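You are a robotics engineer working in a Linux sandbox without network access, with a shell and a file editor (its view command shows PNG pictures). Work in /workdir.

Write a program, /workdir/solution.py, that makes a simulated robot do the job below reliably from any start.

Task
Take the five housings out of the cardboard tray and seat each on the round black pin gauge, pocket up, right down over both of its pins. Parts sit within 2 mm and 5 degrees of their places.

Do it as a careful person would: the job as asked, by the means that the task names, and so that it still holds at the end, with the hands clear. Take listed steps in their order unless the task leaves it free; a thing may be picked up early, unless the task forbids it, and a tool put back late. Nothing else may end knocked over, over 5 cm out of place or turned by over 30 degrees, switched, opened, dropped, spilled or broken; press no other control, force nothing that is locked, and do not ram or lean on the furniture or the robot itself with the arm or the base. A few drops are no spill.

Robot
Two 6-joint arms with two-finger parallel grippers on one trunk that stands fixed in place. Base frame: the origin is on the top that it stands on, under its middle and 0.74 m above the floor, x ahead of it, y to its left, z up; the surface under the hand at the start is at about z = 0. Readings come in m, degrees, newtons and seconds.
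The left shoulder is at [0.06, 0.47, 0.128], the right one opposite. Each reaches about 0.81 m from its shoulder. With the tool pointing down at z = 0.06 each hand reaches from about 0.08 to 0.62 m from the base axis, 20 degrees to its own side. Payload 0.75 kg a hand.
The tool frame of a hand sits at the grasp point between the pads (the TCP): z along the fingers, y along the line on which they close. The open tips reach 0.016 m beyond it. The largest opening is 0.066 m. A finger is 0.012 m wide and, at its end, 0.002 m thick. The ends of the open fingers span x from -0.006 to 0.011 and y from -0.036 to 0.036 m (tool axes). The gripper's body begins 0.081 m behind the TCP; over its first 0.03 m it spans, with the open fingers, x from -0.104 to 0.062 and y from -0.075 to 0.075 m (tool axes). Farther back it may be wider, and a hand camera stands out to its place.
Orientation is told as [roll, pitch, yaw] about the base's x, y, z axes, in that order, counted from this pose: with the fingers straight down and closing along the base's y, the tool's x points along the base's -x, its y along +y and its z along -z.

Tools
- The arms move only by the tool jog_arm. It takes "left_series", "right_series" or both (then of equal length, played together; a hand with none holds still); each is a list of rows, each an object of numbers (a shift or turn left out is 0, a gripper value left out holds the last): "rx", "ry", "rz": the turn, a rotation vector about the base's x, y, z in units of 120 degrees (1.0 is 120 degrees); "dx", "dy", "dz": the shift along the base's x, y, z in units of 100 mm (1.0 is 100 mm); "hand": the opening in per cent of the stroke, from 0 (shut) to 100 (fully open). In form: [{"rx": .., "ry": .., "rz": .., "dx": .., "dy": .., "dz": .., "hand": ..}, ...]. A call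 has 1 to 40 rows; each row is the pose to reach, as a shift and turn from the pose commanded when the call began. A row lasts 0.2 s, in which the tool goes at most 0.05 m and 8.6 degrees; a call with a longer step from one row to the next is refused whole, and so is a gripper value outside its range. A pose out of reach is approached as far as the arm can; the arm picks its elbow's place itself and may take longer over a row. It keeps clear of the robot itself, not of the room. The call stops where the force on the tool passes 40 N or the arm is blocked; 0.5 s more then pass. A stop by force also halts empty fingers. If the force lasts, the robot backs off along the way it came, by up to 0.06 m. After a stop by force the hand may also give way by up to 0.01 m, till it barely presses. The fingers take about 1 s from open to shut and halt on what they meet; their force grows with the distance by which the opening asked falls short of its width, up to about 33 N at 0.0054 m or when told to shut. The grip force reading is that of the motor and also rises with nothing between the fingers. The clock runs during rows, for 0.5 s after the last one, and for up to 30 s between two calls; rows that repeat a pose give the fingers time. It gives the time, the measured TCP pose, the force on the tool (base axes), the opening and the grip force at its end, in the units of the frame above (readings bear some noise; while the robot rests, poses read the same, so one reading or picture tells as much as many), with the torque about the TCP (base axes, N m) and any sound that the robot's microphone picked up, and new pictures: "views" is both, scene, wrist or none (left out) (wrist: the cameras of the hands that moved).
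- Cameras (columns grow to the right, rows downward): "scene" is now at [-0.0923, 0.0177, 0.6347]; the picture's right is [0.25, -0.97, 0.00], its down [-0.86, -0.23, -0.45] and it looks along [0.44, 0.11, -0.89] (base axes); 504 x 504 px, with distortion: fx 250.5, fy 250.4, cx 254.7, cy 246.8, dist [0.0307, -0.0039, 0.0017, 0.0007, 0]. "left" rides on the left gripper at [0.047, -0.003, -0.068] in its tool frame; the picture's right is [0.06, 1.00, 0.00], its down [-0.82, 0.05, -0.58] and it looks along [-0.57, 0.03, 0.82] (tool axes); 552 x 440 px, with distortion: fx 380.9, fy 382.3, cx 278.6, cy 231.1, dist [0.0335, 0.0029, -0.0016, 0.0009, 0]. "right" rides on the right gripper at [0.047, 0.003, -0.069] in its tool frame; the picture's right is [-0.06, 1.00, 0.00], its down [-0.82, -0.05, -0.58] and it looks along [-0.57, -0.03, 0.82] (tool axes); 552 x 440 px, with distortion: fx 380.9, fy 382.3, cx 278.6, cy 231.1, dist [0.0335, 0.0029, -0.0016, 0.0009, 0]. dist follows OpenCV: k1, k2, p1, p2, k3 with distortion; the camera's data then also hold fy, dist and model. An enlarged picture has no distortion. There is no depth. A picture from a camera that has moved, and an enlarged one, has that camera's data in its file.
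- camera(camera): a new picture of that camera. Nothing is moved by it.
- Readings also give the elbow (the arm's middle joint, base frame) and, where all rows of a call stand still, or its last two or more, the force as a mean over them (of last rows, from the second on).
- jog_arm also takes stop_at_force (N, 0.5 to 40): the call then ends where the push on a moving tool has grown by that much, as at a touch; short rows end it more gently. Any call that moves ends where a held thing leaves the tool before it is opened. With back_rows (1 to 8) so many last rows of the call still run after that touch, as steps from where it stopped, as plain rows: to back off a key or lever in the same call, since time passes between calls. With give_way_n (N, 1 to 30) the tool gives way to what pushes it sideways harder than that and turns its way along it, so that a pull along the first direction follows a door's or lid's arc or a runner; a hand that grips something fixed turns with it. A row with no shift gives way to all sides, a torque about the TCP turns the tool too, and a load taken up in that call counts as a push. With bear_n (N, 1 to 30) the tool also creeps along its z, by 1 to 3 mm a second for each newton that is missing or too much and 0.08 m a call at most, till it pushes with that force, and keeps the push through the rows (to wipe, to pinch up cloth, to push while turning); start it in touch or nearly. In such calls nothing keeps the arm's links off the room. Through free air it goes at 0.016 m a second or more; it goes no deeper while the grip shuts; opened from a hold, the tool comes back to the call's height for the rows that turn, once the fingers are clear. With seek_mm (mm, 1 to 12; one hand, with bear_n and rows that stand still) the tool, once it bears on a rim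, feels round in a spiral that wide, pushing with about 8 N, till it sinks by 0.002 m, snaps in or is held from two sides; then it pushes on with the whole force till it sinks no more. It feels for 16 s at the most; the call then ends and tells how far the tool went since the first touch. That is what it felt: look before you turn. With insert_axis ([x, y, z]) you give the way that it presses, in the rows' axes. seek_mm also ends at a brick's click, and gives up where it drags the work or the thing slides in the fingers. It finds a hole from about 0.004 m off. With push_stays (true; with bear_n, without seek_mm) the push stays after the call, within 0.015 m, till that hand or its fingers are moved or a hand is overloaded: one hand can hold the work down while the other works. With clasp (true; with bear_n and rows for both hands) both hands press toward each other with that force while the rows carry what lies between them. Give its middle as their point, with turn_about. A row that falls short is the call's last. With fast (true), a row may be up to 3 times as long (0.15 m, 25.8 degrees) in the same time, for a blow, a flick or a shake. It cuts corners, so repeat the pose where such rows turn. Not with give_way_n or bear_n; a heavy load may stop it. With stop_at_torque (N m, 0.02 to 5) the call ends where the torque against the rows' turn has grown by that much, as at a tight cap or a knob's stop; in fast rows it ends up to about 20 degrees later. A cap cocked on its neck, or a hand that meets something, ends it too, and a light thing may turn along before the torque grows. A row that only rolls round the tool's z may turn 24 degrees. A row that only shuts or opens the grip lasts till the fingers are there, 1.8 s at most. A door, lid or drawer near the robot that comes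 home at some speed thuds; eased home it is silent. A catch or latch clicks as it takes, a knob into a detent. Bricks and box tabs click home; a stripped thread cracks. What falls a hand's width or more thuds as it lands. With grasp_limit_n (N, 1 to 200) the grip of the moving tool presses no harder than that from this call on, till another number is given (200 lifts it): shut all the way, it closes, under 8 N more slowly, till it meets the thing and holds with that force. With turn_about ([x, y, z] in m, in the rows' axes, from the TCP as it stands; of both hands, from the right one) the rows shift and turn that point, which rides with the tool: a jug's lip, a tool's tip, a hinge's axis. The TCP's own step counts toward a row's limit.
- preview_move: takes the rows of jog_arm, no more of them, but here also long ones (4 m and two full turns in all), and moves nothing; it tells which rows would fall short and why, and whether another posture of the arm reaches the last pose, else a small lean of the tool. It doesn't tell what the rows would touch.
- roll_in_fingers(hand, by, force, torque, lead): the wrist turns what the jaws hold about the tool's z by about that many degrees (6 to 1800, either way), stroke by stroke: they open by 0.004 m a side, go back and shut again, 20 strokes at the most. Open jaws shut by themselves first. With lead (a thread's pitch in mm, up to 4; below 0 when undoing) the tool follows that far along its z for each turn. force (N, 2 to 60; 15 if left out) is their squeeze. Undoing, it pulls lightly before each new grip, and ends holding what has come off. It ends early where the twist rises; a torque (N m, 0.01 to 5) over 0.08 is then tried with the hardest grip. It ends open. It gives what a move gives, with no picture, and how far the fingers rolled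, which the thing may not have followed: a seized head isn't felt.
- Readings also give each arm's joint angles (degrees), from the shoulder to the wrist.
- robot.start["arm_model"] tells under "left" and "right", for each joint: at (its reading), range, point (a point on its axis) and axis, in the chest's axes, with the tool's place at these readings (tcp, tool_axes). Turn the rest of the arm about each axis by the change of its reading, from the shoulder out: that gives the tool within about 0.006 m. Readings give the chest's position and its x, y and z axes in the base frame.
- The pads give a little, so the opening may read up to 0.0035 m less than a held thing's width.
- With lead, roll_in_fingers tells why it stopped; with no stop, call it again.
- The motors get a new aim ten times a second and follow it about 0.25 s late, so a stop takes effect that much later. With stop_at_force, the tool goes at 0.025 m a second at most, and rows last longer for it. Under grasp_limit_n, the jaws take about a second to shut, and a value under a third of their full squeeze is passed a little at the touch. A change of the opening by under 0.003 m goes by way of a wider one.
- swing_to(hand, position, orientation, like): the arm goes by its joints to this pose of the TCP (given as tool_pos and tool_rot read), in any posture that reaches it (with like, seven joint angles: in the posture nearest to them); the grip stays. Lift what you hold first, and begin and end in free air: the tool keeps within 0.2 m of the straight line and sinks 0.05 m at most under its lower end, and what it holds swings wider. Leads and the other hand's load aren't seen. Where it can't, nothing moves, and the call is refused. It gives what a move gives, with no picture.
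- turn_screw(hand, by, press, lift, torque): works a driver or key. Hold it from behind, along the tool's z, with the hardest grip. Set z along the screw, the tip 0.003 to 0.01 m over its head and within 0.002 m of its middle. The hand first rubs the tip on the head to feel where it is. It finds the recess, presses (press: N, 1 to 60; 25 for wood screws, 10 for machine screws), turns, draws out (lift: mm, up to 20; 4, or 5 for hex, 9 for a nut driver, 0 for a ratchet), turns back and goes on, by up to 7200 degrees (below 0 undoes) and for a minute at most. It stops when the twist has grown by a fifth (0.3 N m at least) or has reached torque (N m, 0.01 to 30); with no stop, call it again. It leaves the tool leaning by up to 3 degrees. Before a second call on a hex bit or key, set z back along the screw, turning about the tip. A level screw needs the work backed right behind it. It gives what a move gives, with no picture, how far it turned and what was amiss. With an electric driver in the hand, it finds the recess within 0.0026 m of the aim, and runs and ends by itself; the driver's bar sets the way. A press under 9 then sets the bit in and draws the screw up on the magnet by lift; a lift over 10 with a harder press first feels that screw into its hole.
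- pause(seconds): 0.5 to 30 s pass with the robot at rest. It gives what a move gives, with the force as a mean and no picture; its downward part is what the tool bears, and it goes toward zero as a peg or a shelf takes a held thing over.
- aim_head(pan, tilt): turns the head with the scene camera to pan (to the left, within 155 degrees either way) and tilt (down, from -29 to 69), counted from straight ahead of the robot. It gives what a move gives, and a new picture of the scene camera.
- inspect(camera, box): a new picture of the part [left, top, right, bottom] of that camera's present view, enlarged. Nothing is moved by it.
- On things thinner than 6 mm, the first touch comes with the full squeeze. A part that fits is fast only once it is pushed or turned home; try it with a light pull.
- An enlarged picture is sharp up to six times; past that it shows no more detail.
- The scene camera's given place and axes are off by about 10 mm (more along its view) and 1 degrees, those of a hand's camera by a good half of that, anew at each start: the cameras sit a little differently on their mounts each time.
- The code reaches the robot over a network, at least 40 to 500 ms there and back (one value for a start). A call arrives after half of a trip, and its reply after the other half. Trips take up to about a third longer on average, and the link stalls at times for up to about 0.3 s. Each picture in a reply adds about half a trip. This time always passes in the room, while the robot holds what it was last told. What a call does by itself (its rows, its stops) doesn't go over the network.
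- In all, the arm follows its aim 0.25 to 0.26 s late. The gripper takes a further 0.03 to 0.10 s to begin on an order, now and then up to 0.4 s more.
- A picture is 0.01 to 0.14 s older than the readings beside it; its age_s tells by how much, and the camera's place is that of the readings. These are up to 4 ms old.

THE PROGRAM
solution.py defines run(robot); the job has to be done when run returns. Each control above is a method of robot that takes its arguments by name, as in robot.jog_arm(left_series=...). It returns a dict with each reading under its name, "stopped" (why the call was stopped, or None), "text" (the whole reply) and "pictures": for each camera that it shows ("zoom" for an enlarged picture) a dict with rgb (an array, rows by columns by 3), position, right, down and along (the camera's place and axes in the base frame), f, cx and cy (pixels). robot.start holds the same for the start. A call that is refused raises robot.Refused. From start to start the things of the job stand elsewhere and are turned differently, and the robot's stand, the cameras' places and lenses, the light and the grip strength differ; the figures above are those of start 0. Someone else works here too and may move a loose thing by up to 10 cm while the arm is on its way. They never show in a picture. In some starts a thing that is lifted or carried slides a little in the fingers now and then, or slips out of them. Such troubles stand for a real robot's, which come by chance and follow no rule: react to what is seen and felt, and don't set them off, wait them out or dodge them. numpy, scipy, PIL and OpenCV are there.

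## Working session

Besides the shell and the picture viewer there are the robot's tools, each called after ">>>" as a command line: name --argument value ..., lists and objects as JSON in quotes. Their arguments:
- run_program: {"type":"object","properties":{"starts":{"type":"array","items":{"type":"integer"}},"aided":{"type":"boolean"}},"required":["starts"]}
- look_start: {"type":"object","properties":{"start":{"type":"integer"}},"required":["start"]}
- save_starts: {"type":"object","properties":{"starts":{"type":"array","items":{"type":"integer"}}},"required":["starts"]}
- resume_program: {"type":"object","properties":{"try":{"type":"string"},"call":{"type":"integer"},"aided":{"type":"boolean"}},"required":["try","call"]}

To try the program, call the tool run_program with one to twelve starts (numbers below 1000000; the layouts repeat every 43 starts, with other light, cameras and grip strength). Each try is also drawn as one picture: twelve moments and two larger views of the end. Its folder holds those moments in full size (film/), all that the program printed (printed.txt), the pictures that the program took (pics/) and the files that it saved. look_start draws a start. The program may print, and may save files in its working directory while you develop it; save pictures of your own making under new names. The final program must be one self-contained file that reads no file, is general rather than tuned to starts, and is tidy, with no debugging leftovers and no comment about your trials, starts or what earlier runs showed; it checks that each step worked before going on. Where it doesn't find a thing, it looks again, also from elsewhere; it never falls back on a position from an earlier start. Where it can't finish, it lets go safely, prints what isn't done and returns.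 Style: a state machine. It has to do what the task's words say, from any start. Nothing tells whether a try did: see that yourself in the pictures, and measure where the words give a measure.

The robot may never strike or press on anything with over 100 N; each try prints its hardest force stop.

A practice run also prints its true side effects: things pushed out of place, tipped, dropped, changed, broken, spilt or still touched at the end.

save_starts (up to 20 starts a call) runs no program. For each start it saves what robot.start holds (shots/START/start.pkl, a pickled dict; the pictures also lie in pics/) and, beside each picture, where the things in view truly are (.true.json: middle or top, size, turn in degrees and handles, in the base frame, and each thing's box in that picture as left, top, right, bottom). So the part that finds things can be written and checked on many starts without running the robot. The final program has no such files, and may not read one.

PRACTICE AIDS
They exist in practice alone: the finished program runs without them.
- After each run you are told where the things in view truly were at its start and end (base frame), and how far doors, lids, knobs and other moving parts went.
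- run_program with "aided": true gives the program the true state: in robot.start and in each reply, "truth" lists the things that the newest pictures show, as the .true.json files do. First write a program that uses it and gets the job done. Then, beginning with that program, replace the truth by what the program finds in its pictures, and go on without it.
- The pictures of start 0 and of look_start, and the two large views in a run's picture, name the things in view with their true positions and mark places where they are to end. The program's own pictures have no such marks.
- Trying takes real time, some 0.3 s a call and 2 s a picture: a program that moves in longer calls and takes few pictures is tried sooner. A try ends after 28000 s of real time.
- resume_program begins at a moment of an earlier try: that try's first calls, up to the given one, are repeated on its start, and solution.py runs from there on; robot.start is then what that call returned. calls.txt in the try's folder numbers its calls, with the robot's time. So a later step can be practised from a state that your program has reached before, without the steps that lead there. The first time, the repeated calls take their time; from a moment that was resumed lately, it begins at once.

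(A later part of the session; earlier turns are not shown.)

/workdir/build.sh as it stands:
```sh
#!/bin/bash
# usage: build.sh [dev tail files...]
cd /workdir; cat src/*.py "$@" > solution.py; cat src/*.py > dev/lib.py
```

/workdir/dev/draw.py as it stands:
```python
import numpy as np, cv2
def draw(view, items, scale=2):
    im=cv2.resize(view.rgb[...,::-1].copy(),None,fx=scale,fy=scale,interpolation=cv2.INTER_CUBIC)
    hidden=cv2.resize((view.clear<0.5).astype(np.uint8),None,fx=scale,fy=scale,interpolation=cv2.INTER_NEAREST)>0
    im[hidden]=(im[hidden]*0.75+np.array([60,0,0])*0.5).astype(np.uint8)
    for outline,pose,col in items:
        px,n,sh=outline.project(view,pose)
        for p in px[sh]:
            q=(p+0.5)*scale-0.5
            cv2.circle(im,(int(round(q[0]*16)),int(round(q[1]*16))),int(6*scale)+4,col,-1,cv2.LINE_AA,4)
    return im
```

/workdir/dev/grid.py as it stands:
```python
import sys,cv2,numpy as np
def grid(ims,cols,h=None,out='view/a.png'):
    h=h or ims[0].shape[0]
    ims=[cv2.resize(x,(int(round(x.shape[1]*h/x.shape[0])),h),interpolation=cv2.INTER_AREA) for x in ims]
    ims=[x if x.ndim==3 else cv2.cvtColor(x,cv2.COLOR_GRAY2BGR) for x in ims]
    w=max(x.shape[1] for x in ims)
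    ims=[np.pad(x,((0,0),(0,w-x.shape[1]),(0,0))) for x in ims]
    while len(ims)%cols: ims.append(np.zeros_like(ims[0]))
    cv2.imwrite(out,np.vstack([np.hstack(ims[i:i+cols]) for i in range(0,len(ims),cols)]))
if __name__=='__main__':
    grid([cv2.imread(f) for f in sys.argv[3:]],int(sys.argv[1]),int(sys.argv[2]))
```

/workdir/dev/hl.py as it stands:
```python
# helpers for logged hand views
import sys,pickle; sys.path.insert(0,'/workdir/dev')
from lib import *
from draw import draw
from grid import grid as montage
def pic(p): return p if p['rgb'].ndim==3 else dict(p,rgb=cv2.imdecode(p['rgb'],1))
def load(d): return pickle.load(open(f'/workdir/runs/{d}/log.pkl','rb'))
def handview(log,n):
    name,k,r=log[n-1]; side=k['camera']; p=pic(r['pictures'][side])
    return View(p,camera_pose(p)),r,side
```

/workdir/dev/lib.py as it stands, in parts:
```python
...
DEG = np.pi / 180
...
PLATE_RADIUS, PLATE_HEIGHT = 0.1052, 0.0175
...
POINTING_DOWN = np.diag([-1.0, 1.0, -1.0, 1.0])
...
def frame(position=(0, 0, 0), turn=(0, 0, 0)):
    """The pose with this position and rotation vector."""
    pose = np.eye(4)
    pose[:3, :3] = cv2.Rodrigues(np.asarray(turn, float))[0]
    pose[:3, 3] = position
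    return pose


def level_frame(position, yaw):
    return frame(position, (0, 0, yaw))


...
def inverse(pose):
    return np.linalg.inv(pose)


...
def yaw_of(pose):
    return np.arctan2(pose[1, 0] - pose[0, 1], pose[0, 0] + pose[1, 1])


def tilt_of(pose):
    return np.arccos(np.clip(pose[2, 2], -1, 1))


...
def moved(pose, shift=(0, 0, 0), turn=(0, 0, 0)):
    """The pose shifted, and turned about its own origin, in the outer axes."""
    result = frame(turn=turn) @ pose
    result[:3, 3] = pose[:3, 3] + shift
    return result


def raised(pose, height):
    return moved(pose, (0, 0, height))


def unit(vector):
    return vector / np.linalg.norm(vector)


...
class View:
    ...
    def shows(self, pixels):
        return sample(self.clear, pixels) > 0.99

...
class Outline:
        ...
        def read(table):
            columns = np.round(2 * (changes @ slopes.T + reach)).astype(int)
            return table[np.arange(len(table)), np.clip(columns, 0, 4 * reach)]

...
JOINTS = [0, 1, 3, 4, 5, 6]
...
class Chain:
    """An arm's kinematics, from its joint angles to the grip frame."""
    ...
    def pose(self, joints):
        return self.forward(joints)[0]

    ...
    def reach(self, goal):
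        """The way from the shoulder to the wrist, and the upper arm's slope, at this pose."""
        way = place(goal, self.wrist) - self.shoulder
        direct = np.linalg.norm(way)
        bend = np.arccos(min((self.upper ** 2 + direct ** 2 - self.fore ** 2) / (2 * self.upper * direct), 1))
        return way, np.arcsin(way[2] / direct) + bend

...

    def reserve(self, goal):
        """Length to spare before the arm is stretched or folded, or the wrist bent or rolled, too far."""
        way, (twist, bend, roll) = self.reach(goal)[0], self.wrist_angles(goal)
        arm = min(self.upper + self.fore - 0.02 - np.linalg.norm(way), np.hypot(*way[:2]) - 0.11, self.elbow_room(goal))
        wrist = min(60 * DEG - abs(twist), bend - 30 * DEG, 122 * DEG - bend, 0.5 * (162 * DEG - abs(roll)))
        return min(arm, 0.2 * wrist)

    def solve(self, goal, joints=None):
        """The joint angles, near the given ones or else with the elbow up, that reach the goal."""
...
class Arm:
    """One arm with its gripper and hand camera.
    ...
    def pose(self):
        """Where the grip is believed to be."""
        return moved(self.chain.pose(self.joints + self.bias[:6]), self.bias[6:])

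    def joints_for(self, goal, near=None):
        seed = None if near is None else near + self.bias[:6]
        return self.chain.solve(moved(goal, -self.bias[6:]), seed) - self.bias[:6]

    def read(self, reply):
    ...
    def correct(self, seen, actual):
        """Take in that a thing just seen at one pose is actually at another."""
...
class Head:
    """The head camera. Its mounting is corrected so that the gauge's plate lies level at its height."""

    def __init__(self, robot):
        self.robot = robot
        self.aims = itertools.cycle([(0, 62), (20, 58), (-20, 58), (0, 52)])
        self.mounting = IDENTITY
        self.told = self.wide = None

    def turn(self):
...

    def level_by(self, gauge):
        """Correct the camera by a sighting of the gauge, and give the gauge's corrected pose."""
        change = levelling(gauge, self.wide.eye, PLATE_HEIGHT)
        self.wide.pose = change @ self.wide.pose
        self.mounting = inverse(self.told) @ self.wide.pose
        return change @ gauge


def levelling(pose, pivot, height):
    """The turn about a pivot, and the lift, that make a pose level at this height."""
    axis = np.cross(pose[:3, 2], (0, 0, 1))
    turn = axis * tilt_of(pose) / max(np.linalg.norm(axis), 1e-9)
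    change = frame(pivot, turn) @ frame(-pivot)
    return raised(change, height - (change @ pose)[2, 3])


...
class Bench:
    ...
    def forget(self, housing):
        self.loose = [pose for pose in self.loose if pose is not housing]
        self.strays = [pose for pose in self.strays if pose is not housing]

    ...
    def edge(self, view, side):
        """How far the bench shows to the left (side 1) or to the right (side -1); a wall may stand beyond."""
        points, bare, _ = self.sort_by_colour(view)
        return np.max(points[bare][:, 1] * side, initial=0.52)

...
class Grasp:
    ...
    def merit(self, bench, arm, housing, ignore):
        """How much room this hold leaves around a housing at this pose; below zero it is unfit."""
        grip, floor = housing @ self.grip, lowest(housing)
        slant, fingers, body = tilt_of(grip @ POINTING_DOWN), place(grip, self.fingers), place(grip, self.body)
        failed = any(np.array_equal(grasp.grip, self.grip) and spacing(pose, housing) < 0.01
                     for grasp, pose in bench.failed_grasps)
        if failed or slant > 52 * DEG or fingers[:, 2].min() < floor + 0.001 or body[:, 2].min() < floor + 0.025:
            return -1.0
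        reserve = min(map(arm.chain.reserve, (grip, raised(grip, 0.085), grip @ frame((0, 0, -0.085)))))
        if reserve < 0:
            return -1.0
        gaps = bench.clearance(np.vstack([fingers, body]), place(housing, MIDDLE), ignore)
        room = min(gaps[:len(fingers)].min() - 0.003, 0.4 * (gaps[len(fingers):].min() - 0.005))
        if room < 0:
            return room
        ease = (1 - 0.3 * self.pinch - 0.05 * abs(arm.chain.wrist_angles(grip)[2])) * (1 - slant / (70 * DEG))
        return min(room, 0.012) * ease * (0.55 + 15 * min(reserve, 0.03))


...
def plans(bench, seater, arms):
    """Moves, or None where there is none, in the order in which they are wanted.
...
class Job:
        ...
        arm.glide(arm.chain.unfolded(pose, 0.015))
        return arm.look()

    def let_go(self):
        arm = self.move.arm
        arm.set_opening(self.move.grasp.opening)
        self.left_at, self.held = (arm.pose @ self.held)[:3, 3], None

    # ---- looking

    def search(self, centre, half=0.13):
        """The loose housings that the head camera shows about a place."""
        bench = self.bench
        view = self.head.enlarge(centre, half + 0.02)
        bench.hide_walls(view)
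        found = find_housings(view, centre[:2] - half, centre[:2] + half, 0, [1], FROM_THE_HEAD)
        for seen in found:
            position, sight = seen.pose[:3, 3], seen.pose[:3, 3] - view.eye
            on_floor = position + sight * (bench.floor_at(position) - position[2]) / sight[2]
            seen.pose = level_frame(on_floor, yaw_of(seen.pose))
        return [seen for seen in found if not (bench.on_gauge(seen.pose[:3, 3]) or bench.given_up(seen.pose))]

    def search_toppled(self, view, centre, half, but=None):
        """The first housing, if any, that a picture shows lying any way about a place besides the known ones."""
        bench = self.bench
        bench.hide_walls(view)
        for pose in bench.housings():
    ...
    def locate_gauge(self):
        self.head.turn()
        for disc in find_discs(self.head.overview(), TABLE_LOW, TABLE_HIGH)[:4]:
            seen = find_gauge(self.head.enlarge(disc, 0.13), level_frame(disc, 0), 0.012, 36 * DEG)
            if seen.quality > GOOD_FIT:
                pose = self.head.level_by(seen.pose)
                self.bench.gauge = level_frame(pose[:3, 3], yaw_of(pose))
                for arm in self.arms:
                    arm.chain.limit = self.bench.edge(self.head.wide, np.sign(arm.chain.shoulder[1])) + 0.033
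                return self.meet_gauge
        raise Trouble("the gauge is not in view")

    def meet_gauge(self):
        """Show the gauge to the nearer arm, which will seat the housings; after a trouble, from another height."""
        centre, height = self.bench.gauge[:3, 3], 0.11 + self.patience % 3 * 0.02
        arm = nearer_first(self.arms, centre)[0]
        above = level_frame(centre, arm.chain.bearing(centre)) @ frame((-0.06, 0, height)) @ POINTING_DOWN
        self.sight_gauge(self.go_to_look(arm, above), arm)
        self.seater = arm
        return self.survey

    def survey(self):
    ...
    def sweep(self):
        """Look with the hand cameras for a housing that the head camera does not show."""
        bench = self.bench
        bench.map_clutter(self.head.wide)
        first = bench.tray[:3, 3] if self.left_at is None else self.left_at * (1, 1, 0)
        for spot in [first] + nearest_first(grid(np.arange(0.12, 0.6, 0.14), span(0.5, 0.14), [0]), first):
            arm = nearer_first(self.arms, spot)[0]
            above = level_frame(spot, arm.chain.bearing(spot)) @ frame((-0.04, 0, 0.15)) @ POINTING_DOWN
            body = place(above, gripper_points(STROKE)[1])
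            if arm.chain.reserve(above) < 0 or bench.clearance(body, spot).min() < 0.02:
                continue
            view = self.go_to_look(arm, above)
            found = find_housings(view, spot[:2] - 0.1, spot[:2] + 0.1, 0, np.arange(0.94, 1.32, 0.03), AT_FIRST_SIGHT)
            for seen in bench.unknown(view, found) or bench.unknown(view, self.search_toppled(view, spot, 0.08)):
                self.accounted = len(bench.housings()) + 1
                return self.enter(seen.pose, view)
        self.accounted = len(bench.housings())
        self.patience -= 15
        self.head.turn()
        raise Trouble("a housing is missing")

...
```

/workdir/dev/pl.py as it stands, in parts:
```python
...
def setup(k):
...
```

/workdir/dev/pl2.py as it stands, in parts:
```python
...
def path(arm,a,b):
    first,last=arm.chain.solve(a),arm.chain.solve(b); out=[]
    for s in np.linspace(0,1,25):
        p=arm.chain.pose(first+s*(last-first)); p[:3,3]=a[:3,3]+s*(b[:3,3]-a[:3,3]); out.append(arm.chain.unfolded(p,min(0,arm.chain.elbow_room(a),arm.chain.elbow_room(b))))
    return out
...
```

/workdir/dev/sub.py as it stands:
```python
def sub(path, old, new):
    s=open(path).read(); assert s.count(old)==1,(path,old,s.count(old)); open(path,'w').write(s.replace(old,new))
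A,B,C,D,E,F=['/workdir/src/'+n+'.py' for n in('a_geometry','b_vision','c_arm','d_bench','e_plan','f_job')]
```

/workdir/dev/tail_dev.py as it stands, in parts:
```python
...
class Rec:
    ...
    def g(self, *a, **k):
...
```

View /workdir/runs/030_start228/film.png

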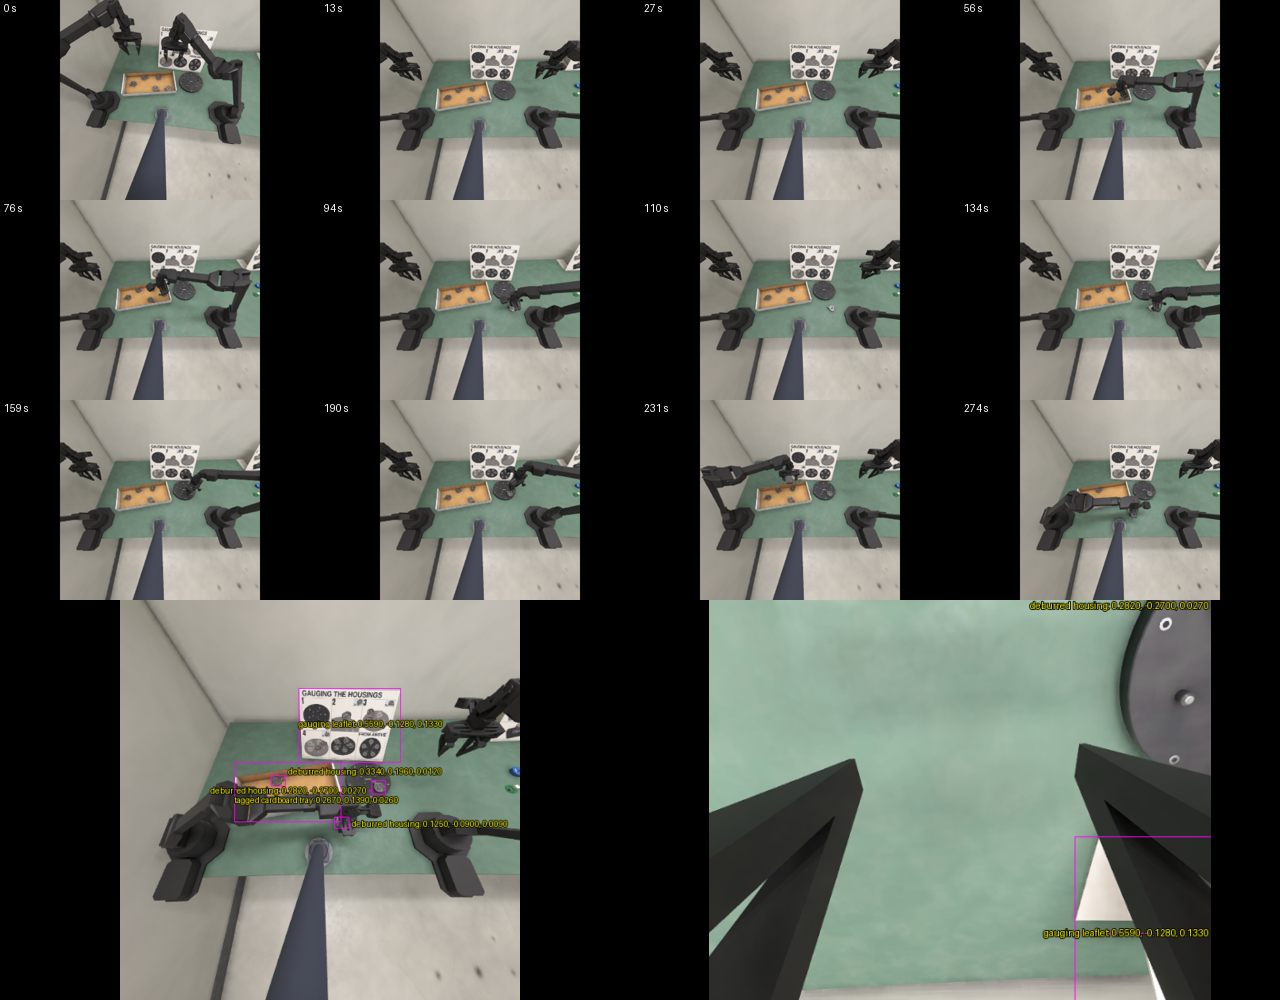

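```bash
cd /workdir/dev && cat > t25.py <<'E'
from hl import *
st,log=load('030_start228'); V=pickle.load(open('/workdir/runs/030_start228/views.pkl','rb'))
ch=Chain(st,'left'); print('upper,fore',ch.upper,ch.fore,ch.upper+ch.fore)
for n in range(109,120):
    name,k,r=log[n-1]
    if 'left_joint angles' in r:
        j=np.radians(r['left_joint angles'])[JOINTS]; p=ch.pose(j)
        print(n,name,r['left_joint angles'],np.round(r['left_tool_pos'],3),r['left_tool_rot'],'dist',round(np.linalg.norm(ch.reach(p)[0]),4),'reserve',round(ch.reserve(p),4),r['left_contact_force'])
for v in V[-3:]: print(v['n'],v['grip'][:3,3].round(4),round(tilt_of(v['grip']@POINTING_DOWN)/DEG,1), round(ch.reserve(v['grip']),4))
for h in (0,0.03,0.06,0.1): print(h,round(np.linalg.norm(ch.reach(raised(p,h))[0]),4))
E
python3 t25.py; grep -n "TROUBLE\|move \|housing q\|gauge q" ../runs/030_start228/diag.txt | sed -n 1,30p | cut -c1-200
```

```text
upper,fore 0.3058576466266619 0.2999948832896988 0.6058525299163607
110 jog_arm [56.1, 33.5, 0.0, 81.1, -3.8, 64.0, -120.1] [0.345 0.067 0.021] [-0.5, 3.6, -177.7] dist 0.4967 reserve 0.0732 [0.6, -0.7, 0.0]
112 jog_arm [56.1, 28.9, 0.0, 74.7, -3.7, 75.2, -120.5] [0.345 0.068 0.092] [-0.7, 3.7, -177.5] dist 0.5153 reserve 0.0706 [2.1, -2.8, -2.1]
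114 jog_arm [85.3, 50.3, 0.0, 35.1, -3.9, 93.6, -6.4] [ 0.121 -0.098  0.099] [4.0, -0.6, -91.3] dist 0.5927 reserve -0.0069 [-2.0, 19.7, -5.4]
116 jog_arm [85.3, 53.5, 0.0, 43.4, -4.2, 83.9, -4.6] [ 0.121 -0.098  0.024] [4.1, 1.1, -90.4] dist 0.5821 reserve 0.0037 [0.0, -10.4, -0.2]
117 jog_arm [85.3, 53.6, 0.0, 43.7, -4.2, 83.6, -4.6] [ 0.121 -0.098  0.021] [4.1, 1.2, -90.4] dist 0.5817 reserve 0.0042 [-1.3, 15.4, -2.5]
118 jog_arm [85.3, 53.6, 0.0, 43.6, -4.2, 83.7, -4.6] [ 0.121 -0.099  0.022] [4.1, 1.1, -90.4] dist 0.5818 reserve 0.004 [1.1, -5.5, -1.5]
119 jog_arm [85.3, 53.5, 0.0, 43.7, -4.1, 83.7, -4.6] [ 0.121 -0.098  0.022] [4.0, 1.2, -90.4] dist 0.5817 reserve 0.0042 [1.3, -15.4, 1.7]
111 [0.3376 0.0865 0.0078] 0.7 0.0707
113 [0.3372 0.0868 0.0789] 0.5 0.07
115 [ 0.1098 -0.0715  0.0857] 0.7 0.0122
0 0.5817
0.03 0.5872
0.06 0.5942
0.1 0.6058
5:[12]     gauge q0.91 off [10.4,-23.2,2.0,-1.9,-1.9,3.5]  F [1.0,-0.4,-1.0]
9:[16]    move right (231.1,-20.9,3.0 y96.4 t0.0) pinch 288 0 merit 7.9 -> (140.0,-260.0,0.0 y75.0 t0.0) None
12:[18]     housing q0.85 off [-0.5,1.3,-0.4,-0.9,-1.3,-0.1] grip-goal [7.0,-14.9,101.1,0.8,1.2,0.1] F [-2.3,-4.9,-3.2]
14:[21]     housing q0.85 off [0.9,-0.9,-0.8,-0.4,-0.2,-0.0] grip-goal [-0.7,-1.5,59.2,0.1,0.1,-0.1] F [-0.4,-1.8,-0.4]
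15:[26]     housing q0.85 off [1.2,-0.5,-0.6,-0.2,0.7,-0.1] grip-goal [-1.7,0.4,22.4,-0.0,-0.5,0.1] F [1.4,5.4,-0.2]
16:[30]     housing q0.79 off [0.4,-0.3,-0.2,0.2,0.5,0.2] grip-goal [-0.2,0.7,0.8,0.4,-1.0,-0.0] F [2.9,5.8,-1.1]
25:[51]    move right (140.3,-256.9,0.0 y75.5 t0.0) diam 0 0 merit 11.9 -> (270.7,-254.2,17.5 y36.7 t0.0) 3
28:[54]     housing q0.87 off [-1.3,0.3,0.8,1.4,2.1,-0.1] grip-goal [-5.1,-9.4,100.6,-1.5,-2.1,0.2] F [1.4,-0.1,-3.2]
30:[57]     housing q0.87 off [-2.2,-0.2,-0.6,-0.0,0.3,0.2] grip-goal [1.5,1.4,59.5,-0.0,-0.3,-0.0] F [-0.1,2.6,-1.1]
31:[61]     housing q0.88 off [-1.5,0.6,-0.3,0.2,-1.0,0.2] grip-goal [1.5,-0.5,22.6,-0.7,1.0,-0.3] F [-1.4,-1.8,0.0]
32:[64]     housing q0.87 off [-0.8,0.5,0.0,0.1,-0.3,0.0] grip-goal [0.3,0.0,-0.1,-0.5,0.2,-0.1] F [1.3,2.4,-0.4]
37:[70]     gauge q0.74 off [0.1,-0.0,-0.2,0.1,-0.1,-0.1] held-goal [-1.1,2.1,42.6,-0.3,-0.1,0.2] F [-0.1,1.1,-1.1]
40:[72]     gauge q0.72 off [0.2,0.3,-0.3,0.1,-0.0,0.1] held-goal [-1.1,0.2,29.1,-0.1,0.0,-0.0] F [-0.4,-3.0,-2.8]
42:[77]     gauge q0.68 off [0.1,-0.4,0.0,-0.0,-0.0,-0.1] held-goal [0.1,0.3,16.1,0.5,0.2,0.3] F [0.9,0.6,-2.4]
45:[79]     gauge q0.67 off [-0.1,0.2,-0.0,0.1,0.0,0.0] held-goal [0.3,0.5,10.6,0.0,0.7,-0.0] F [-1.5,0.2,-0.1]
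47:[81]     gauge q0.74 off [-0.1,0.1,-0.0,-0.0,-0.0,-0.0] held-goal [-0.2,-0.3,3.8,0.5,0.3,-0.1] F [-0.1,1.2,-4.7]
49:[83]     gauge q0.72 off [-0.0,0.1,0.1,-0.0,-0.0,0.0] held-goal [0.1,-0.3,0.1,0.4,0.4,-0.1] F [-1.8,0.5,1.2]
52:[87]     gauge q0.72 off [-0.1,-0.5,0.2,-0.1,0.1,-0.0]  F [0.2,1.0,-0.2]
58:[93]    move left (338.3,87.1,3.0 y-40.5 t0.0) diam 225 0 merit 10.7 -> (110.0,-70.0,0.0 y45.0 t0.0) None
61:[96]     housing q0.78 off [16.2,-16.1,-2.9,1.2,-3.7,-1.3] grip-goal [2.5,19.5,103.6,-1.1,3.7,1.2] F [-1.0,0.6,-1.4]
63:[98]    move left (338.3,87.1,3.0 y-40.5 t0.0) diam 225 0 merit 10.7 -> (110.0,-70.0,0.0 y45.0 t0.0) None
66:[100]     housing q0.82 off [0.2,0.3,-0.1,0.1,-0.2,-0.2] grip-goal [12.5,1.1,100.6,-0.1,0.1,0.2] F [-0.7,-0.3,-0.8]
68:[103]     housing q0.89 off [1.4,0.6,-0.4,0.0,0.4,0.1] grip-goal [-1.1,-1.0,62.3,-0.2,-0.5,0.1] F [4.5,-6.8,1.3]
69:[106]     housing q0.89 off [1.0,-0.1,0.0,0.0,-0.3,0.4] grip-goal [-1.3,0.4,21.5,0.1,0.2,-0.4] F [-2.4,3.5,-2.7]
70:[109]     housing q0.87 off [0.8,0.2,0.0,-0.1,0.7,0.7] grip-goal [-0.8,-0.7,0.2,-0.2,-0.7,-0.8] F [1.4,-3.3,-0.6]
77:[119] TROUBLE survey Trouble('a pose is out of reach') | truth 
80:[119] TROUBLE survey Trouble('a pose is out of reach') | truth 
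83:[119] TROUBLE survey Trouble('a pose is out of reach') | truth 
86:[119] TROUBLE survey Trouble('a pose is out of reach') | truth 
89:[119] TROUBLE survey Trouble('a pose is out of reach') | truth 
```

```bash
cd /workdir/dev && cat > t26.py <<'E'
# error of the gauge's place: by the head, by the hand camera, by head minus the arm's shift bias
from hl import *
import glob,re
rows=[]
class R:
    pass
for d in sorted(glob.glob('/workdir/runs/0[123][0-9]_*')):
    try: V=pickle.load(open(d+'/views.pkl','rb'))
    except Exception: continue
    v=[x for x in V if x.get('state')=='meet_gauge']
    if not v: continue
    v=v[0]; m=re.search(r'gauge q[\d.]+ off (\[.*?\])',open(d+'/diag.txt').read())
    if not m: continue
    off=np.array(eval(m.group(1))); g=v['gauge']; seen=moved(g,off[:3]/1e3,off[3:]*DEG)
    st,log=pickle.load(open(d+'/log.pkl','rb'))
    r=R(); r.start=st; a=Arm(r,v['side'])
    last=[x[2] for x in log[:v['n']] if v['side']+'_joint angles' in x[2]][-1]; a.read(last); a.correct(seen,g)
    s=np.sign(g[1,3]); xs=np.array([0.13,0.23,0.33,0.43]) if s<0 else np.array([0.17,0.27,0.37])
    c=g[:2,3]-a.bias[6:8]; true=np.array([xs[np.abs(xs-c[0]).argmin()],0.235*s])
    rows.append((int(d.split('start')[1]),*((g[:2,3]-true)*1e3),*((seen[:2,3]-true)*1e3),*((c-true)*1e3)))
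A=np.array(rows); _,i=np.unique(A[:,0],return_index=True); A=A[i]; print(len(A))
for k,n in enumerate(('head','hand','head-shift')):
    e=A[:,1+2*k:3+2*k]; print(n,'mean',e.mean(0).round(1),'sd',e.std(0).round(1),'max',np.linalg.norm(e,axis=1).max().round(1))
np.set_printoptions(suppress=True,linewidth=150)
print(A[np.argsort(-np.hypot(A[:,1],A[:,2]))[:10]].round(0))
print(A[np.argsort(-np.hypot(A[:,5],A[:,6]))[:6]].round(0))
E
time python3 t26.py
```

```text
103
head mean [-3.8 11.5] sd [17.8 26. ] max 118.6
hand mean [-0.3  9.2] sd [18.6 26.8] max 120.6
head-shift mean [-2.9 10.4] sd [15.8 24.2] max 105.3
[[ 45.  49. 108.  47. 111.  41.  96.]
 [ 88.  33. 107.  45. 110.  40.  97.]
 [  0.  -2. 100.   4.  97.  -4. 103.]
 [ 86.  -6. 100.   3.  99.  -2. 101.]
 [ 54. -64.  62. -59.  54. -49.  44.]
 [ 14.  54.  60.  41.  58.  49.  42.]
 [ 28. -55.  54. -51.  47. -50.  53.]
 [ 40. -54.  53. -57.  47. -47.  47.]
 [255. -54.  48. -57.  47. -45.  45.]
 [ 90.  46.  52.  45.  55.  47.  46.]]
[[ 88.  33. 107.  45. 110.  40.  97.]
 [ 45.  49. 108.  47. 111.  41.  96.]
 [  0.  -2. 100.   4.  97.  -4. 103.]
 [ 86.  -6. 100.   3.  99.  -2. 101.]
 [ 28. -55.  54. -51.  47. -50.  53.]
 [ 40. -54.  53. -57.  47. -47.  47.]]
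real	0m18.255s
user	0m10.226s
sys	0m4.776s
```

```bash
cd /workdir/dev && python3 - <<'E'
s=open('t26.py').read()
s=s.replace("true=np.array([xs[np.abs(xs-c[0]).argmin()],0.235*s])","o=np.array([xs[0],0.235*s]); true=o+np.round((c-o)/0.05)*0.05")
open('t26.py','w').write(s)
E
python3 t26.py
```

```text
103
head mean [-2.8  1.3] sd [6.9 6.3] max 21.8
hand mean [ 0.7 -1. ] sd [5.2 6.3] max 28.2
head-shift mean [-2.   0.2] sd [4.5 4.1] max 15.0
[[228.  -5.  21.   5.  -2.  -4.   6.]
 [ 47. -21.   2.  -4.   2.  -4.  -5.]
 [ 88. -17.   7.  -5.  10. -10.  -3.]
 [ 54. -14.  12.  -9.   4.   1.  -6.]
 [138.   2.  17.  -2.   9.  -6.   3.]
 [ 80. -16.  -5.  -1.   0.  -4.  -0.]
 [ 26. -16.   1.  -3.   3.  -4.  -2.]
 [ 91.   1.  15.   5.  -3.  -2.   4.]
 [185.  13.  -8.   4.  -4.  -2.   3.]
 [ 30. -10. -11. -11.  -7.  13.  -7.]]
[[ 30. -10. -11. -11.  -7.  13.  -7.]
 [ 73.   3. -11. -10.  -5.  11.  -6.]
 [ 94.  -0.  -1.  -9.   4.   3. -10.]
 [ 31.   1.   6.   5.   9.  -9.   5.]
 [ 32.   7.   8.   6.   3.  -9.   5.]
 [ 88. -17.   7.  -5.  10. -10.  -3.]]
```

```bash
cd /workdir/dev && cat > t27.py <<'E'
# first sight of the other arm, with and without the seater's shift
from hl import *
import glob,re
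rows=[]
class R: pass
for d in sorted(glob.glob('/workdir/runs/0[123][0-9]_*')):
    try: V=pickle.load(open(d+'/views.pkl','rb'))
    except Exception: continue
    v=[x for x in V if x.get('state')=='meet_gauge']
    if not v: continue
    T=open(d+'/diag.txt').read()
    v=v[0]; m=re.search(r'gauge q[\d.]+ off (\[.*?\])',T)
    w=[x for x in V if x.get('state')=='approach' and x['side']!=v['side']]
    if not m or not w: continue
    w=w[0]; m2=re.search(r'\[%d\] +housing q[\d.]+ off (\[.*?\])'%w['n'],T)
    if not m2: continue
    st,log=pickle.load(open(d+'/log.pkl','rb')); r=R(); r.start=st
    def bias(v,g,m):
        off=np.array(eval(m.group(1))); a=Arm(r,v['side'])
        a.read([x[2] for x in log[:v['n']] if v['side']+'_joint angles' in x[2]][-1]); a.correct(moved(g,off[:3]/1e3,off[3:]*DEG),g)
        return off[:2],a.bias[6:8]*1e3
    o1,b1=bias(v,v['gauge'],m); o2,b2=bias(w,w['housing'],m2)
    rows.append((int(d.split('start')[1]),*o2,*(o2+b1),*b2,*(b2-b1)))
A=np.array(rows); _,i=np.unique(A[:,0],return_index=True); A=A[i]; print(len(A))
for k,n in enumerate(('offset','offset after','bias','bias after')):
    e=A[:,1+2*k:3+2*k]; print(n,'mean',e.mean(0).round(1),'sd',e.std(0).round(1),'top',np.sort(np.linalg.norm(e,axis=1))[-5:].round(1))
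E
python3 t27.py
```

```text
101
offset mean [ 2.9 -0.8] sd [8.  8.6] top [22.6 22.8 24.4 25.8 26.6]
offset after mean [2.  0.2] sd [7.5 7.1] top [18.6 19.6 21.4 21.8 21.8]
bias mean [-1.4  0.1] sd [10.2  7.5] top [22.2 24.5 25.4 28.9 31.3]
bias after mean [-0.4 -0.9] sd [9.5 6.8] top [21.  22.2 24.1 24.3 32.7]
```

```bash
cd /workdir/dev && cat pl.py; echo ------; cat pl2.py; nproc
```

```text
from hl import *
import json,glob,time,os
np.set_printoptions(precision=3,suppress=True,linewidth=200)
G=pickle.load(open('/workdir/dev/gauges.pkl','rb')) if glob.glob('/workdir/dev/gauges.pkl') else {}
class Fake:
    def __init__(s,st): s.start=st
def setup(k):
    st=pickle.load(open(f'/workdir/shots/{k}/start.pkl','rb')); p=st['pictures']['scene']
    T=json.load(open(f'/workdir/shots/{k}/pics/000_scene.true.json'))['things']
    arms=[Arm(Fake(st),s) for s in('left','right')]
    b=Bench([a.chain.shoulder for a in arms])
    if k not in G:
        v=View(p,camera_pose(p)); G[k]=find_discs(v,TABLE_LOW,TABLE_HIGH)[0]; pickle.dump(G,open('/workdir/dev/gauges.pkl','wb'))
    b.gauge=level_frame(G[k],0.3*k)
    t=[x for x in T if 'tray' in x['name']][0]; b.tray=level_frame((*t['centre'][:2],0),t['yaw']*DEG)
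    b.loose=[level_frame((*x['centre'][:2],x['foot_top_z'][0]),x['yaw']*DEG)@frame((-0.0078,0,0)) for x in T if 'hous' in x['name']]
    xs,ys=(np.arange(a,c,b.MAP_STEP) for a,c in zip(TABLE_LOW,TABLE_HIGH)); pts=grid(xs,ys,[0]).reshape(len(xs),len(ys),3)
    wall=-1 if k==1 else 1
    foreign=pts[...,1]*wall>0.54
    lf=[x for x in T if 'leaf' in x['name']]; leaf=None
    if lf:
        leaf=level_frame((*lf[0]['centre'][:2],0),lf[0]['yaw']*DEG); foreign|=box_distance(place(inverse(leaf),pts),np.array([0.21,0.0965]))<0
    b.clutter=(ndimage.distance_transform_edt(~foreign)-ndimage.distance_transform_edt(foreign))*b.MAP_STEP
    for a in arms: a.chain.limit=float(os.environ.get("LIM",0.565)) if a.chain.shoulder[1]*wall>0 else 0.73
    seater=min(arms,key=lambda a:np.linalg.norm(a.chain.shoulder-b.gauge[:3,3]))
    return b,arms,seater,leaf
if __name__=='__main__':
  for k in map(int,sys.argv[1:]):
    b,arms,seater,leaf=setup(k); txt=f'{k}: g{b.gauge[:2,3]} '
    while b.loose:
        m=next(filter(None,plans(b,seater,arms)),None); h=m and m.housing
        if not m: txt+=f' STUCK {[h[:2,3] for h in b.loose]}'; break
        me=m.grasp.merit(b,m.arm,h,h); b.forget(h)
        if m.station is None: b.loose.append(m.goal); txt+=f" {m.arm.side[0]}{'p' if m.grasp.pinch else 'd'}{round(m.grasp.lean/DEG) or ''}({me*1e3:.0f},e{m.arm.chain.elbow_room(h@m.grasp.grip@frame((0.012,0,-0.1)))*1e3:.0f})"
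        else: b.placed[m.station]=m.goal; txt+=' S'
    print(txt,flush=True)
------
from pl import *
def leafdist(leaf,P):
    # local: x along, y depth; front is the side facing the robot
    L=place(inverse(leaf),P); sgn=-np.sign(place(inverse(leaf),(0,leaf[1,3],0))[1])
    d=L[:,1]*sgn+0.0965   # depth from the front foot
    t=np.linspace(0,1,40); prof=np.r_[np.c_[t*TOP,t*0.265],np.c_[TOP+t*(0.193-TOP),0.265*(1-t)]]
    dd=np.hypot(d[:,None]-prof[:,0],L[:,2:3]-prof[:,1]).min(1)
    inside=(L[:,2]<np.interp(d,[0,TOP,0.193],[0,0.265,0],left=-1,right=-1))
    side=np.maximum(np.abs(L[:,0])-0.21,0)
    return np.where(inside&(side==0),-dd,np.hypot(np.where(inside,0,dd),side)).min()
TOP=0.0965
def path(arm,a,b):
    first,last=arm.chain.solve(a),arm.chain.solve(b); out=[]
    for s in np.linspace(0,1,25):
        p=arm.chain.pose(first+s*(last-first)); p[:3,3]=a[:3,3]+s*(b[:3,3]-a[:3,3]); out.append(arm.chain.unfolded(p,min(0,arm.chain.elbow_room(a),arm.chain.elbow_room(b))))
    return out
PTS=np.vstack(gripper_points(0.066))
def parking(arm): return level_frame(arm.chain.shoulder * (1, 0.94, 0) + (0.24, 0, 0.2), 0) @ POINTING_DOWN
if __name__=='__main__':
  if sys.argv[1]=='top':
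    for k,px in ((12,[(263,111),(384,113)]),(6,[(290,92),(443,117)]),(9,[(383,83)])):
        b,arms,seater,leaf=setup(k); st=pickle.load(open(f'/workdir/shots/{k}/start.pkl','rb')); p=st['pictures']['scene']; v=View(p,camera_pose(p))
        g=grid(np.arange(0.3,0.9,0.002),np.arange(-0.5,0.3,0.002),[0.265]); u=v.project(g)
        print(k,[place(inverse(leaf),g[np.linalg.norm(u-q,axis=1).argmin()]) for q in px])
    sys.exit()
  for k in map(int,sys.argv[1:]):
    b,arms,seater,leaf=setup(k); txt=f'{k}: '
    if leaf is None: continue
    while b.loose:
        options=[(h,plan_seating(b,seater,h)) for h in b.loose]; options.sort(key=lambda o:(not o[1],spacing(o[0],b.gauge)))
        for h,m in options:
            for a in sorted(arms,key=lambda a:np.linalg.norm(a.chain.shoulder-h[:3,3])): m=m or plan_relay(b,a,seater,h)
            if m: break
        if not m: break
        g=m.grasp.grip; hz=b.highest_between(h,m.goal)+0.025
        legs=[(parking(m.arm),h@g@frame((0.012,0,-0.1))),(h@g@frame((0.012,0,-0.1)),h@g),(raised(h,hz-h[2,3])@g,raised(m.goal,hz-m.goal[2,3])@g),(raised(m.goal,hz-m.goal[2,3])@g,m.goal@g),(raised(m.goal@g,0.1),parking(m.arm))]
        ds=[min(leafdist(leaf,place(p,PTS)) for p in path(m.arm,*l)) for l in legs]
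        if min(ds)<0.03: txt+=f' {m.arm.side[0]}{h[:2,3]}->{m.goal[:2,3]} {(np.array(ds)*1e3).round()}'
        b.forget(h)
        if m.station is None: b.loose.append(m.goal)
        else: b.placed[m.station]=m.goal
    print(txt,flush=True)
2
```

```bash
cd /workdir && cp -r src src_old7 && python3 - <<'E'
import sys; sys.path.insert(0,'dev')
from sub import *
sub(C,'''    def reserve(self, goal):
        """Length to spare before the arm is stretched''','''    def drawn_in(self, goal):
        """The pose, moved toward the shoulder as far as it takes to keep the elbow bent."""
        way = self.reach(goal)[0]
        excess = np.hypot(*way[:2]) - np.sqrt((self.upper + self.fore - 0.008) ** 2 - way[2] ** 2)
        return moved(goal, -max(excess, 0) * unit(way * (1, 1, 0)))

    def reserve(self, goal):
        """Length to spare before the arm is stretched''')
sub(C,'''        return self.chain.solve(moved(goal, -self.bias[6:]), seed) - self.bias[:6]
''','''        return self.chain.solve(self.chain.drawn_in(moved(goal, -self.bias[6:])), seed) - self.bias[:6]

    def reserve(self, goal):
        return self.chain.reserve(moved(goal, -self.bias[6:]))
''')
sub(E,'reserve = min(map(arm.chain.reserve, (','reserve = min(map(arm.reserve, (')
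sub(F,'if arm.chain.reserve(above) < 0','if arm.reserve(above) < 0')
sub(D,'''    def level_by(self, gauge):
        """Correct the camera by a sighting of the gauge, and give the gauge's corrected pose."""
        change = levelling(gauge, self.wide.eye, PLATE_HEIGHT)
        self.wide.pose = change @ self.wide.pose
        self.mounting = inverse(self.told) @ self.wide.pose
        return change @ gauge
''','''    def correct(self, change):
        self.wide.pose = change @ self.wide.pose
        self.mounting = inverse(self.told) @ self.wide.pose
''')
sub(D,'''    """The head camera. Its mounting is corrected so that the gauge's plate lies level at its height."""''',
'''    """The head camera. Its mounting is corrected so that the gauge lies level, and where the arm finds it."""''')
sub(F,'''                pose = self.head.level_by(seen.pose)
                self.bench.gauge = level_frame(pose[:3, 3], yaw_of(pose))
                for arm in self.arms:
                    arm.chain.limit = self.bench.edge(self.head.wide, np.sign(arm.chain.shoulder[1])) + 0.033
                return self.meet_gauge
''','''                self.bench.gauge = seen.pose
                self.correct_head(levelling(seen.pose, self.head.wide.eye, PLATE_HEIGHT))
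                return self.meet_gauge
''')
sub(F,'''        self.seater = arm
        return self.survey
''','''        self.correct_head(frame(arm.bias[6:] * (-1, -1, 0)))
        arm.bias[6:8] = 0
        self.seater, self.gauge_bias = arm, arm.bias.copy()
        return self.survey
''')
sub(F,'''    # ---- looking

''','''    # ---- looking

    def correct_head(self, change):
        """Correct the head camera's pose, and with it the gauge and the bench's edges that it shows."""
        self.head.correct(change)
        gauge = change @ self.bench.gauge
        self.bench.gauge = level_frame(gauge[:3, 3], yaw_of(gauge))
        for arm in self.arms:
            arm.chain.limit = self.bench.edge(self.head.wide, np.sign(arm.chain.shoulder[1])) + 0.033

''')
E
./build.sh dev/tail_dev.py; awk 'length>120' src/*.py; cd dev; cat > t28.py <<'E'
# planner on the truth with random shift biases
from pl import *
from multiprocessing import Pool
def one(a):
    k,seed=a; rng=np.random.default_rng(seed*100+k)
    b,arms,seater,leaf=setup(k); txt=''
    for a in arms:
        t=rng.uniform(0,2*np.pi); r=0 if seed==0 else 0.014 if a is seater else 0.022
        a.bias[6:8]=r*np.cos(t),r*np.sin(t)
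    n=0
    while b.loose and n<14:
        m=next(filter(None,plans(b,seater,arms)),None); h=m and m.housing; n+=1
        if not m: txt+=f' STUCK {[h[:2,3] for h in b.loose]} placed {list(b.placed)}'; break
        b.forget(h)
        if m.station is None: b.loose.append(m.goal); txt+=' shove' if isinstance(m.grasp,Shove) else f" {m.arm.side[0]}{'p' if m.grasp.pinch else 'd'}{round(m.grasp.lean/DEG) or ''}"
        else: b.placed[m.station]=m.goal; txt+=' S'
    return k,seed,len(b.placed),n,[(a.bias[6:8]*1e3).round().tolist() for a in arms],txt
if __name__=='__main__':
    R=Pool(2).map(one,[(k,s) for k in range(43) for s in map(int,sys.argv[1:])],1)
    print('moves',np.bincount([r[3] for r in R]))
    for r in R:
        if r[2]<5 or r[3]>10 or 'shove' in r[5]: print(r)
E
time python3 t28.py 0 1 2
```

```text
Still running in the background as job /tmp/bash_jobs.1000/e82992c86902 (pid 11133).
```

```bash
cd /tmp/bash_jobs.1000/e82992c86902 && ls; cat rc stdout stderr 2>/dev/null; ps aux | grep t28 | head; cd /workdir; diff -r src src_old7 | head -80
```

```text
pid
rc
stderr
stdout
waiter
0
moves [ 0  0  0  0  0  0  0  0  4 35 90]

real	13m46.693s
user	26m13.865s
sys	0m1.674s
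agent    11269  0.0  0.0   4320  2676 ?        S    08:02   0:00 grep t28
diff -r src/c_arm.py src_old7/c_arm.py
73,78d72
<     def drawn_in(self, goal):
<         """The pose, moved toward the shoulder as far as it takes to keep the elbow bent."""
<         way = self.reach(goal)[0]
<         excess = np.hypot(*way[:2]) - np.sqrt((self.upper + self.fore - 0.008) ** 2 - way[2] ** 2)
<         return moved(goal, -max(excess, 0) * unit(way * (1, 1, 0)))
< 
136,139c130
<         return self.chain.solve(self.chain.drawn_in(moved(goal, -self.bias[6:])), seed) - self.bias[:6]
< 
<     def reserve(self, goal):
<         return self.chain.reserve(moved(goal, -self.bias[6:]))
---
>         return self.chain.solve(moved(goal, -self.bias[6:]), seed) - self.bias[:6]
diff -r src/d_bench.py src_old7/d_bench.py
7c7
<     """The head camera. Its mounting is corrected so that the gauge lies level, and where the arm finds it."""
---
>     """The head camera. Its mounting is corrected so that the gauge's plate lies level at its height."""
34c34,36
<     def correct(self, change):
---
>     def level_by(self, gauge):
>         """Correct the camera by a sighting of the gauge, and give the gauge's corrected pose."""
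>         change = levelling(gauge, self.wide.eye, PLATE_HEIGHT)
36a39
>         return change @ gauge
diff -r src/e_plan.py src_old7/e_plan.py
56c56
<         reserve = min(map(arm.reserve, (grip, raised(grip, 0.085), grip @ frame((0, 0, -0.085)))))
---
>         reserve = min(map(arm.chain.reserve, (grip, raised(grip, 0.085), grip @ frame((0, 0, -0.085)))))
diff -r src/f_job.py src_old7/f_job.py
89,96d88
<     def correct_head(self, change):
<         """Correct the head camera's pose, and with it the gauge and the bench's edges that it shows."""
<         self.head.correct(change)
<         gauge = change @ self.bench.gauge
<         self.bench.gauge = level_frame(gauge[:3, 3], yaw_of(gauge))
<         for arm in self.arms:
<             arm.chain.limit = self.bench.edge(self.head.wide, np.sign(arm.chain.shoulder[1])) + 0.033
< 
226,227c218,221
<                 self.bench.gauge = seen.pose
<                 self.correct_head(levelling(seen.pose, self.head.wide.eye, PLATE_HEIGHT))
---
>                 pose = self.head.level_by(seen.pose)
>                 self.bench.gauge = level_frame(pose[:3, 3], yaw_of(pose))
>                 for arm in self.arms:
>                     arm.chain.limit = self.bench.edge(self.head.wide, np.sign(arm.chain.shoulder[1])) + 0.033
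237,239c231
<         self.correct_head(frame(arm.bias[6:] * (-1, -1, 0)))
<         arm.bias[6:8] = 0
<         self.seater, self.gauge_bias = arm, arm.bias.copy()
---
>         self.seater = arm
294c286
<             if arm.reserve(above) < 0 or bench.clearance(body, spot).min() < 0.02:
---
>             if arm.chain.reserve(above) < 0 or bench.clearance(body, spot).min() < 0.02:
```

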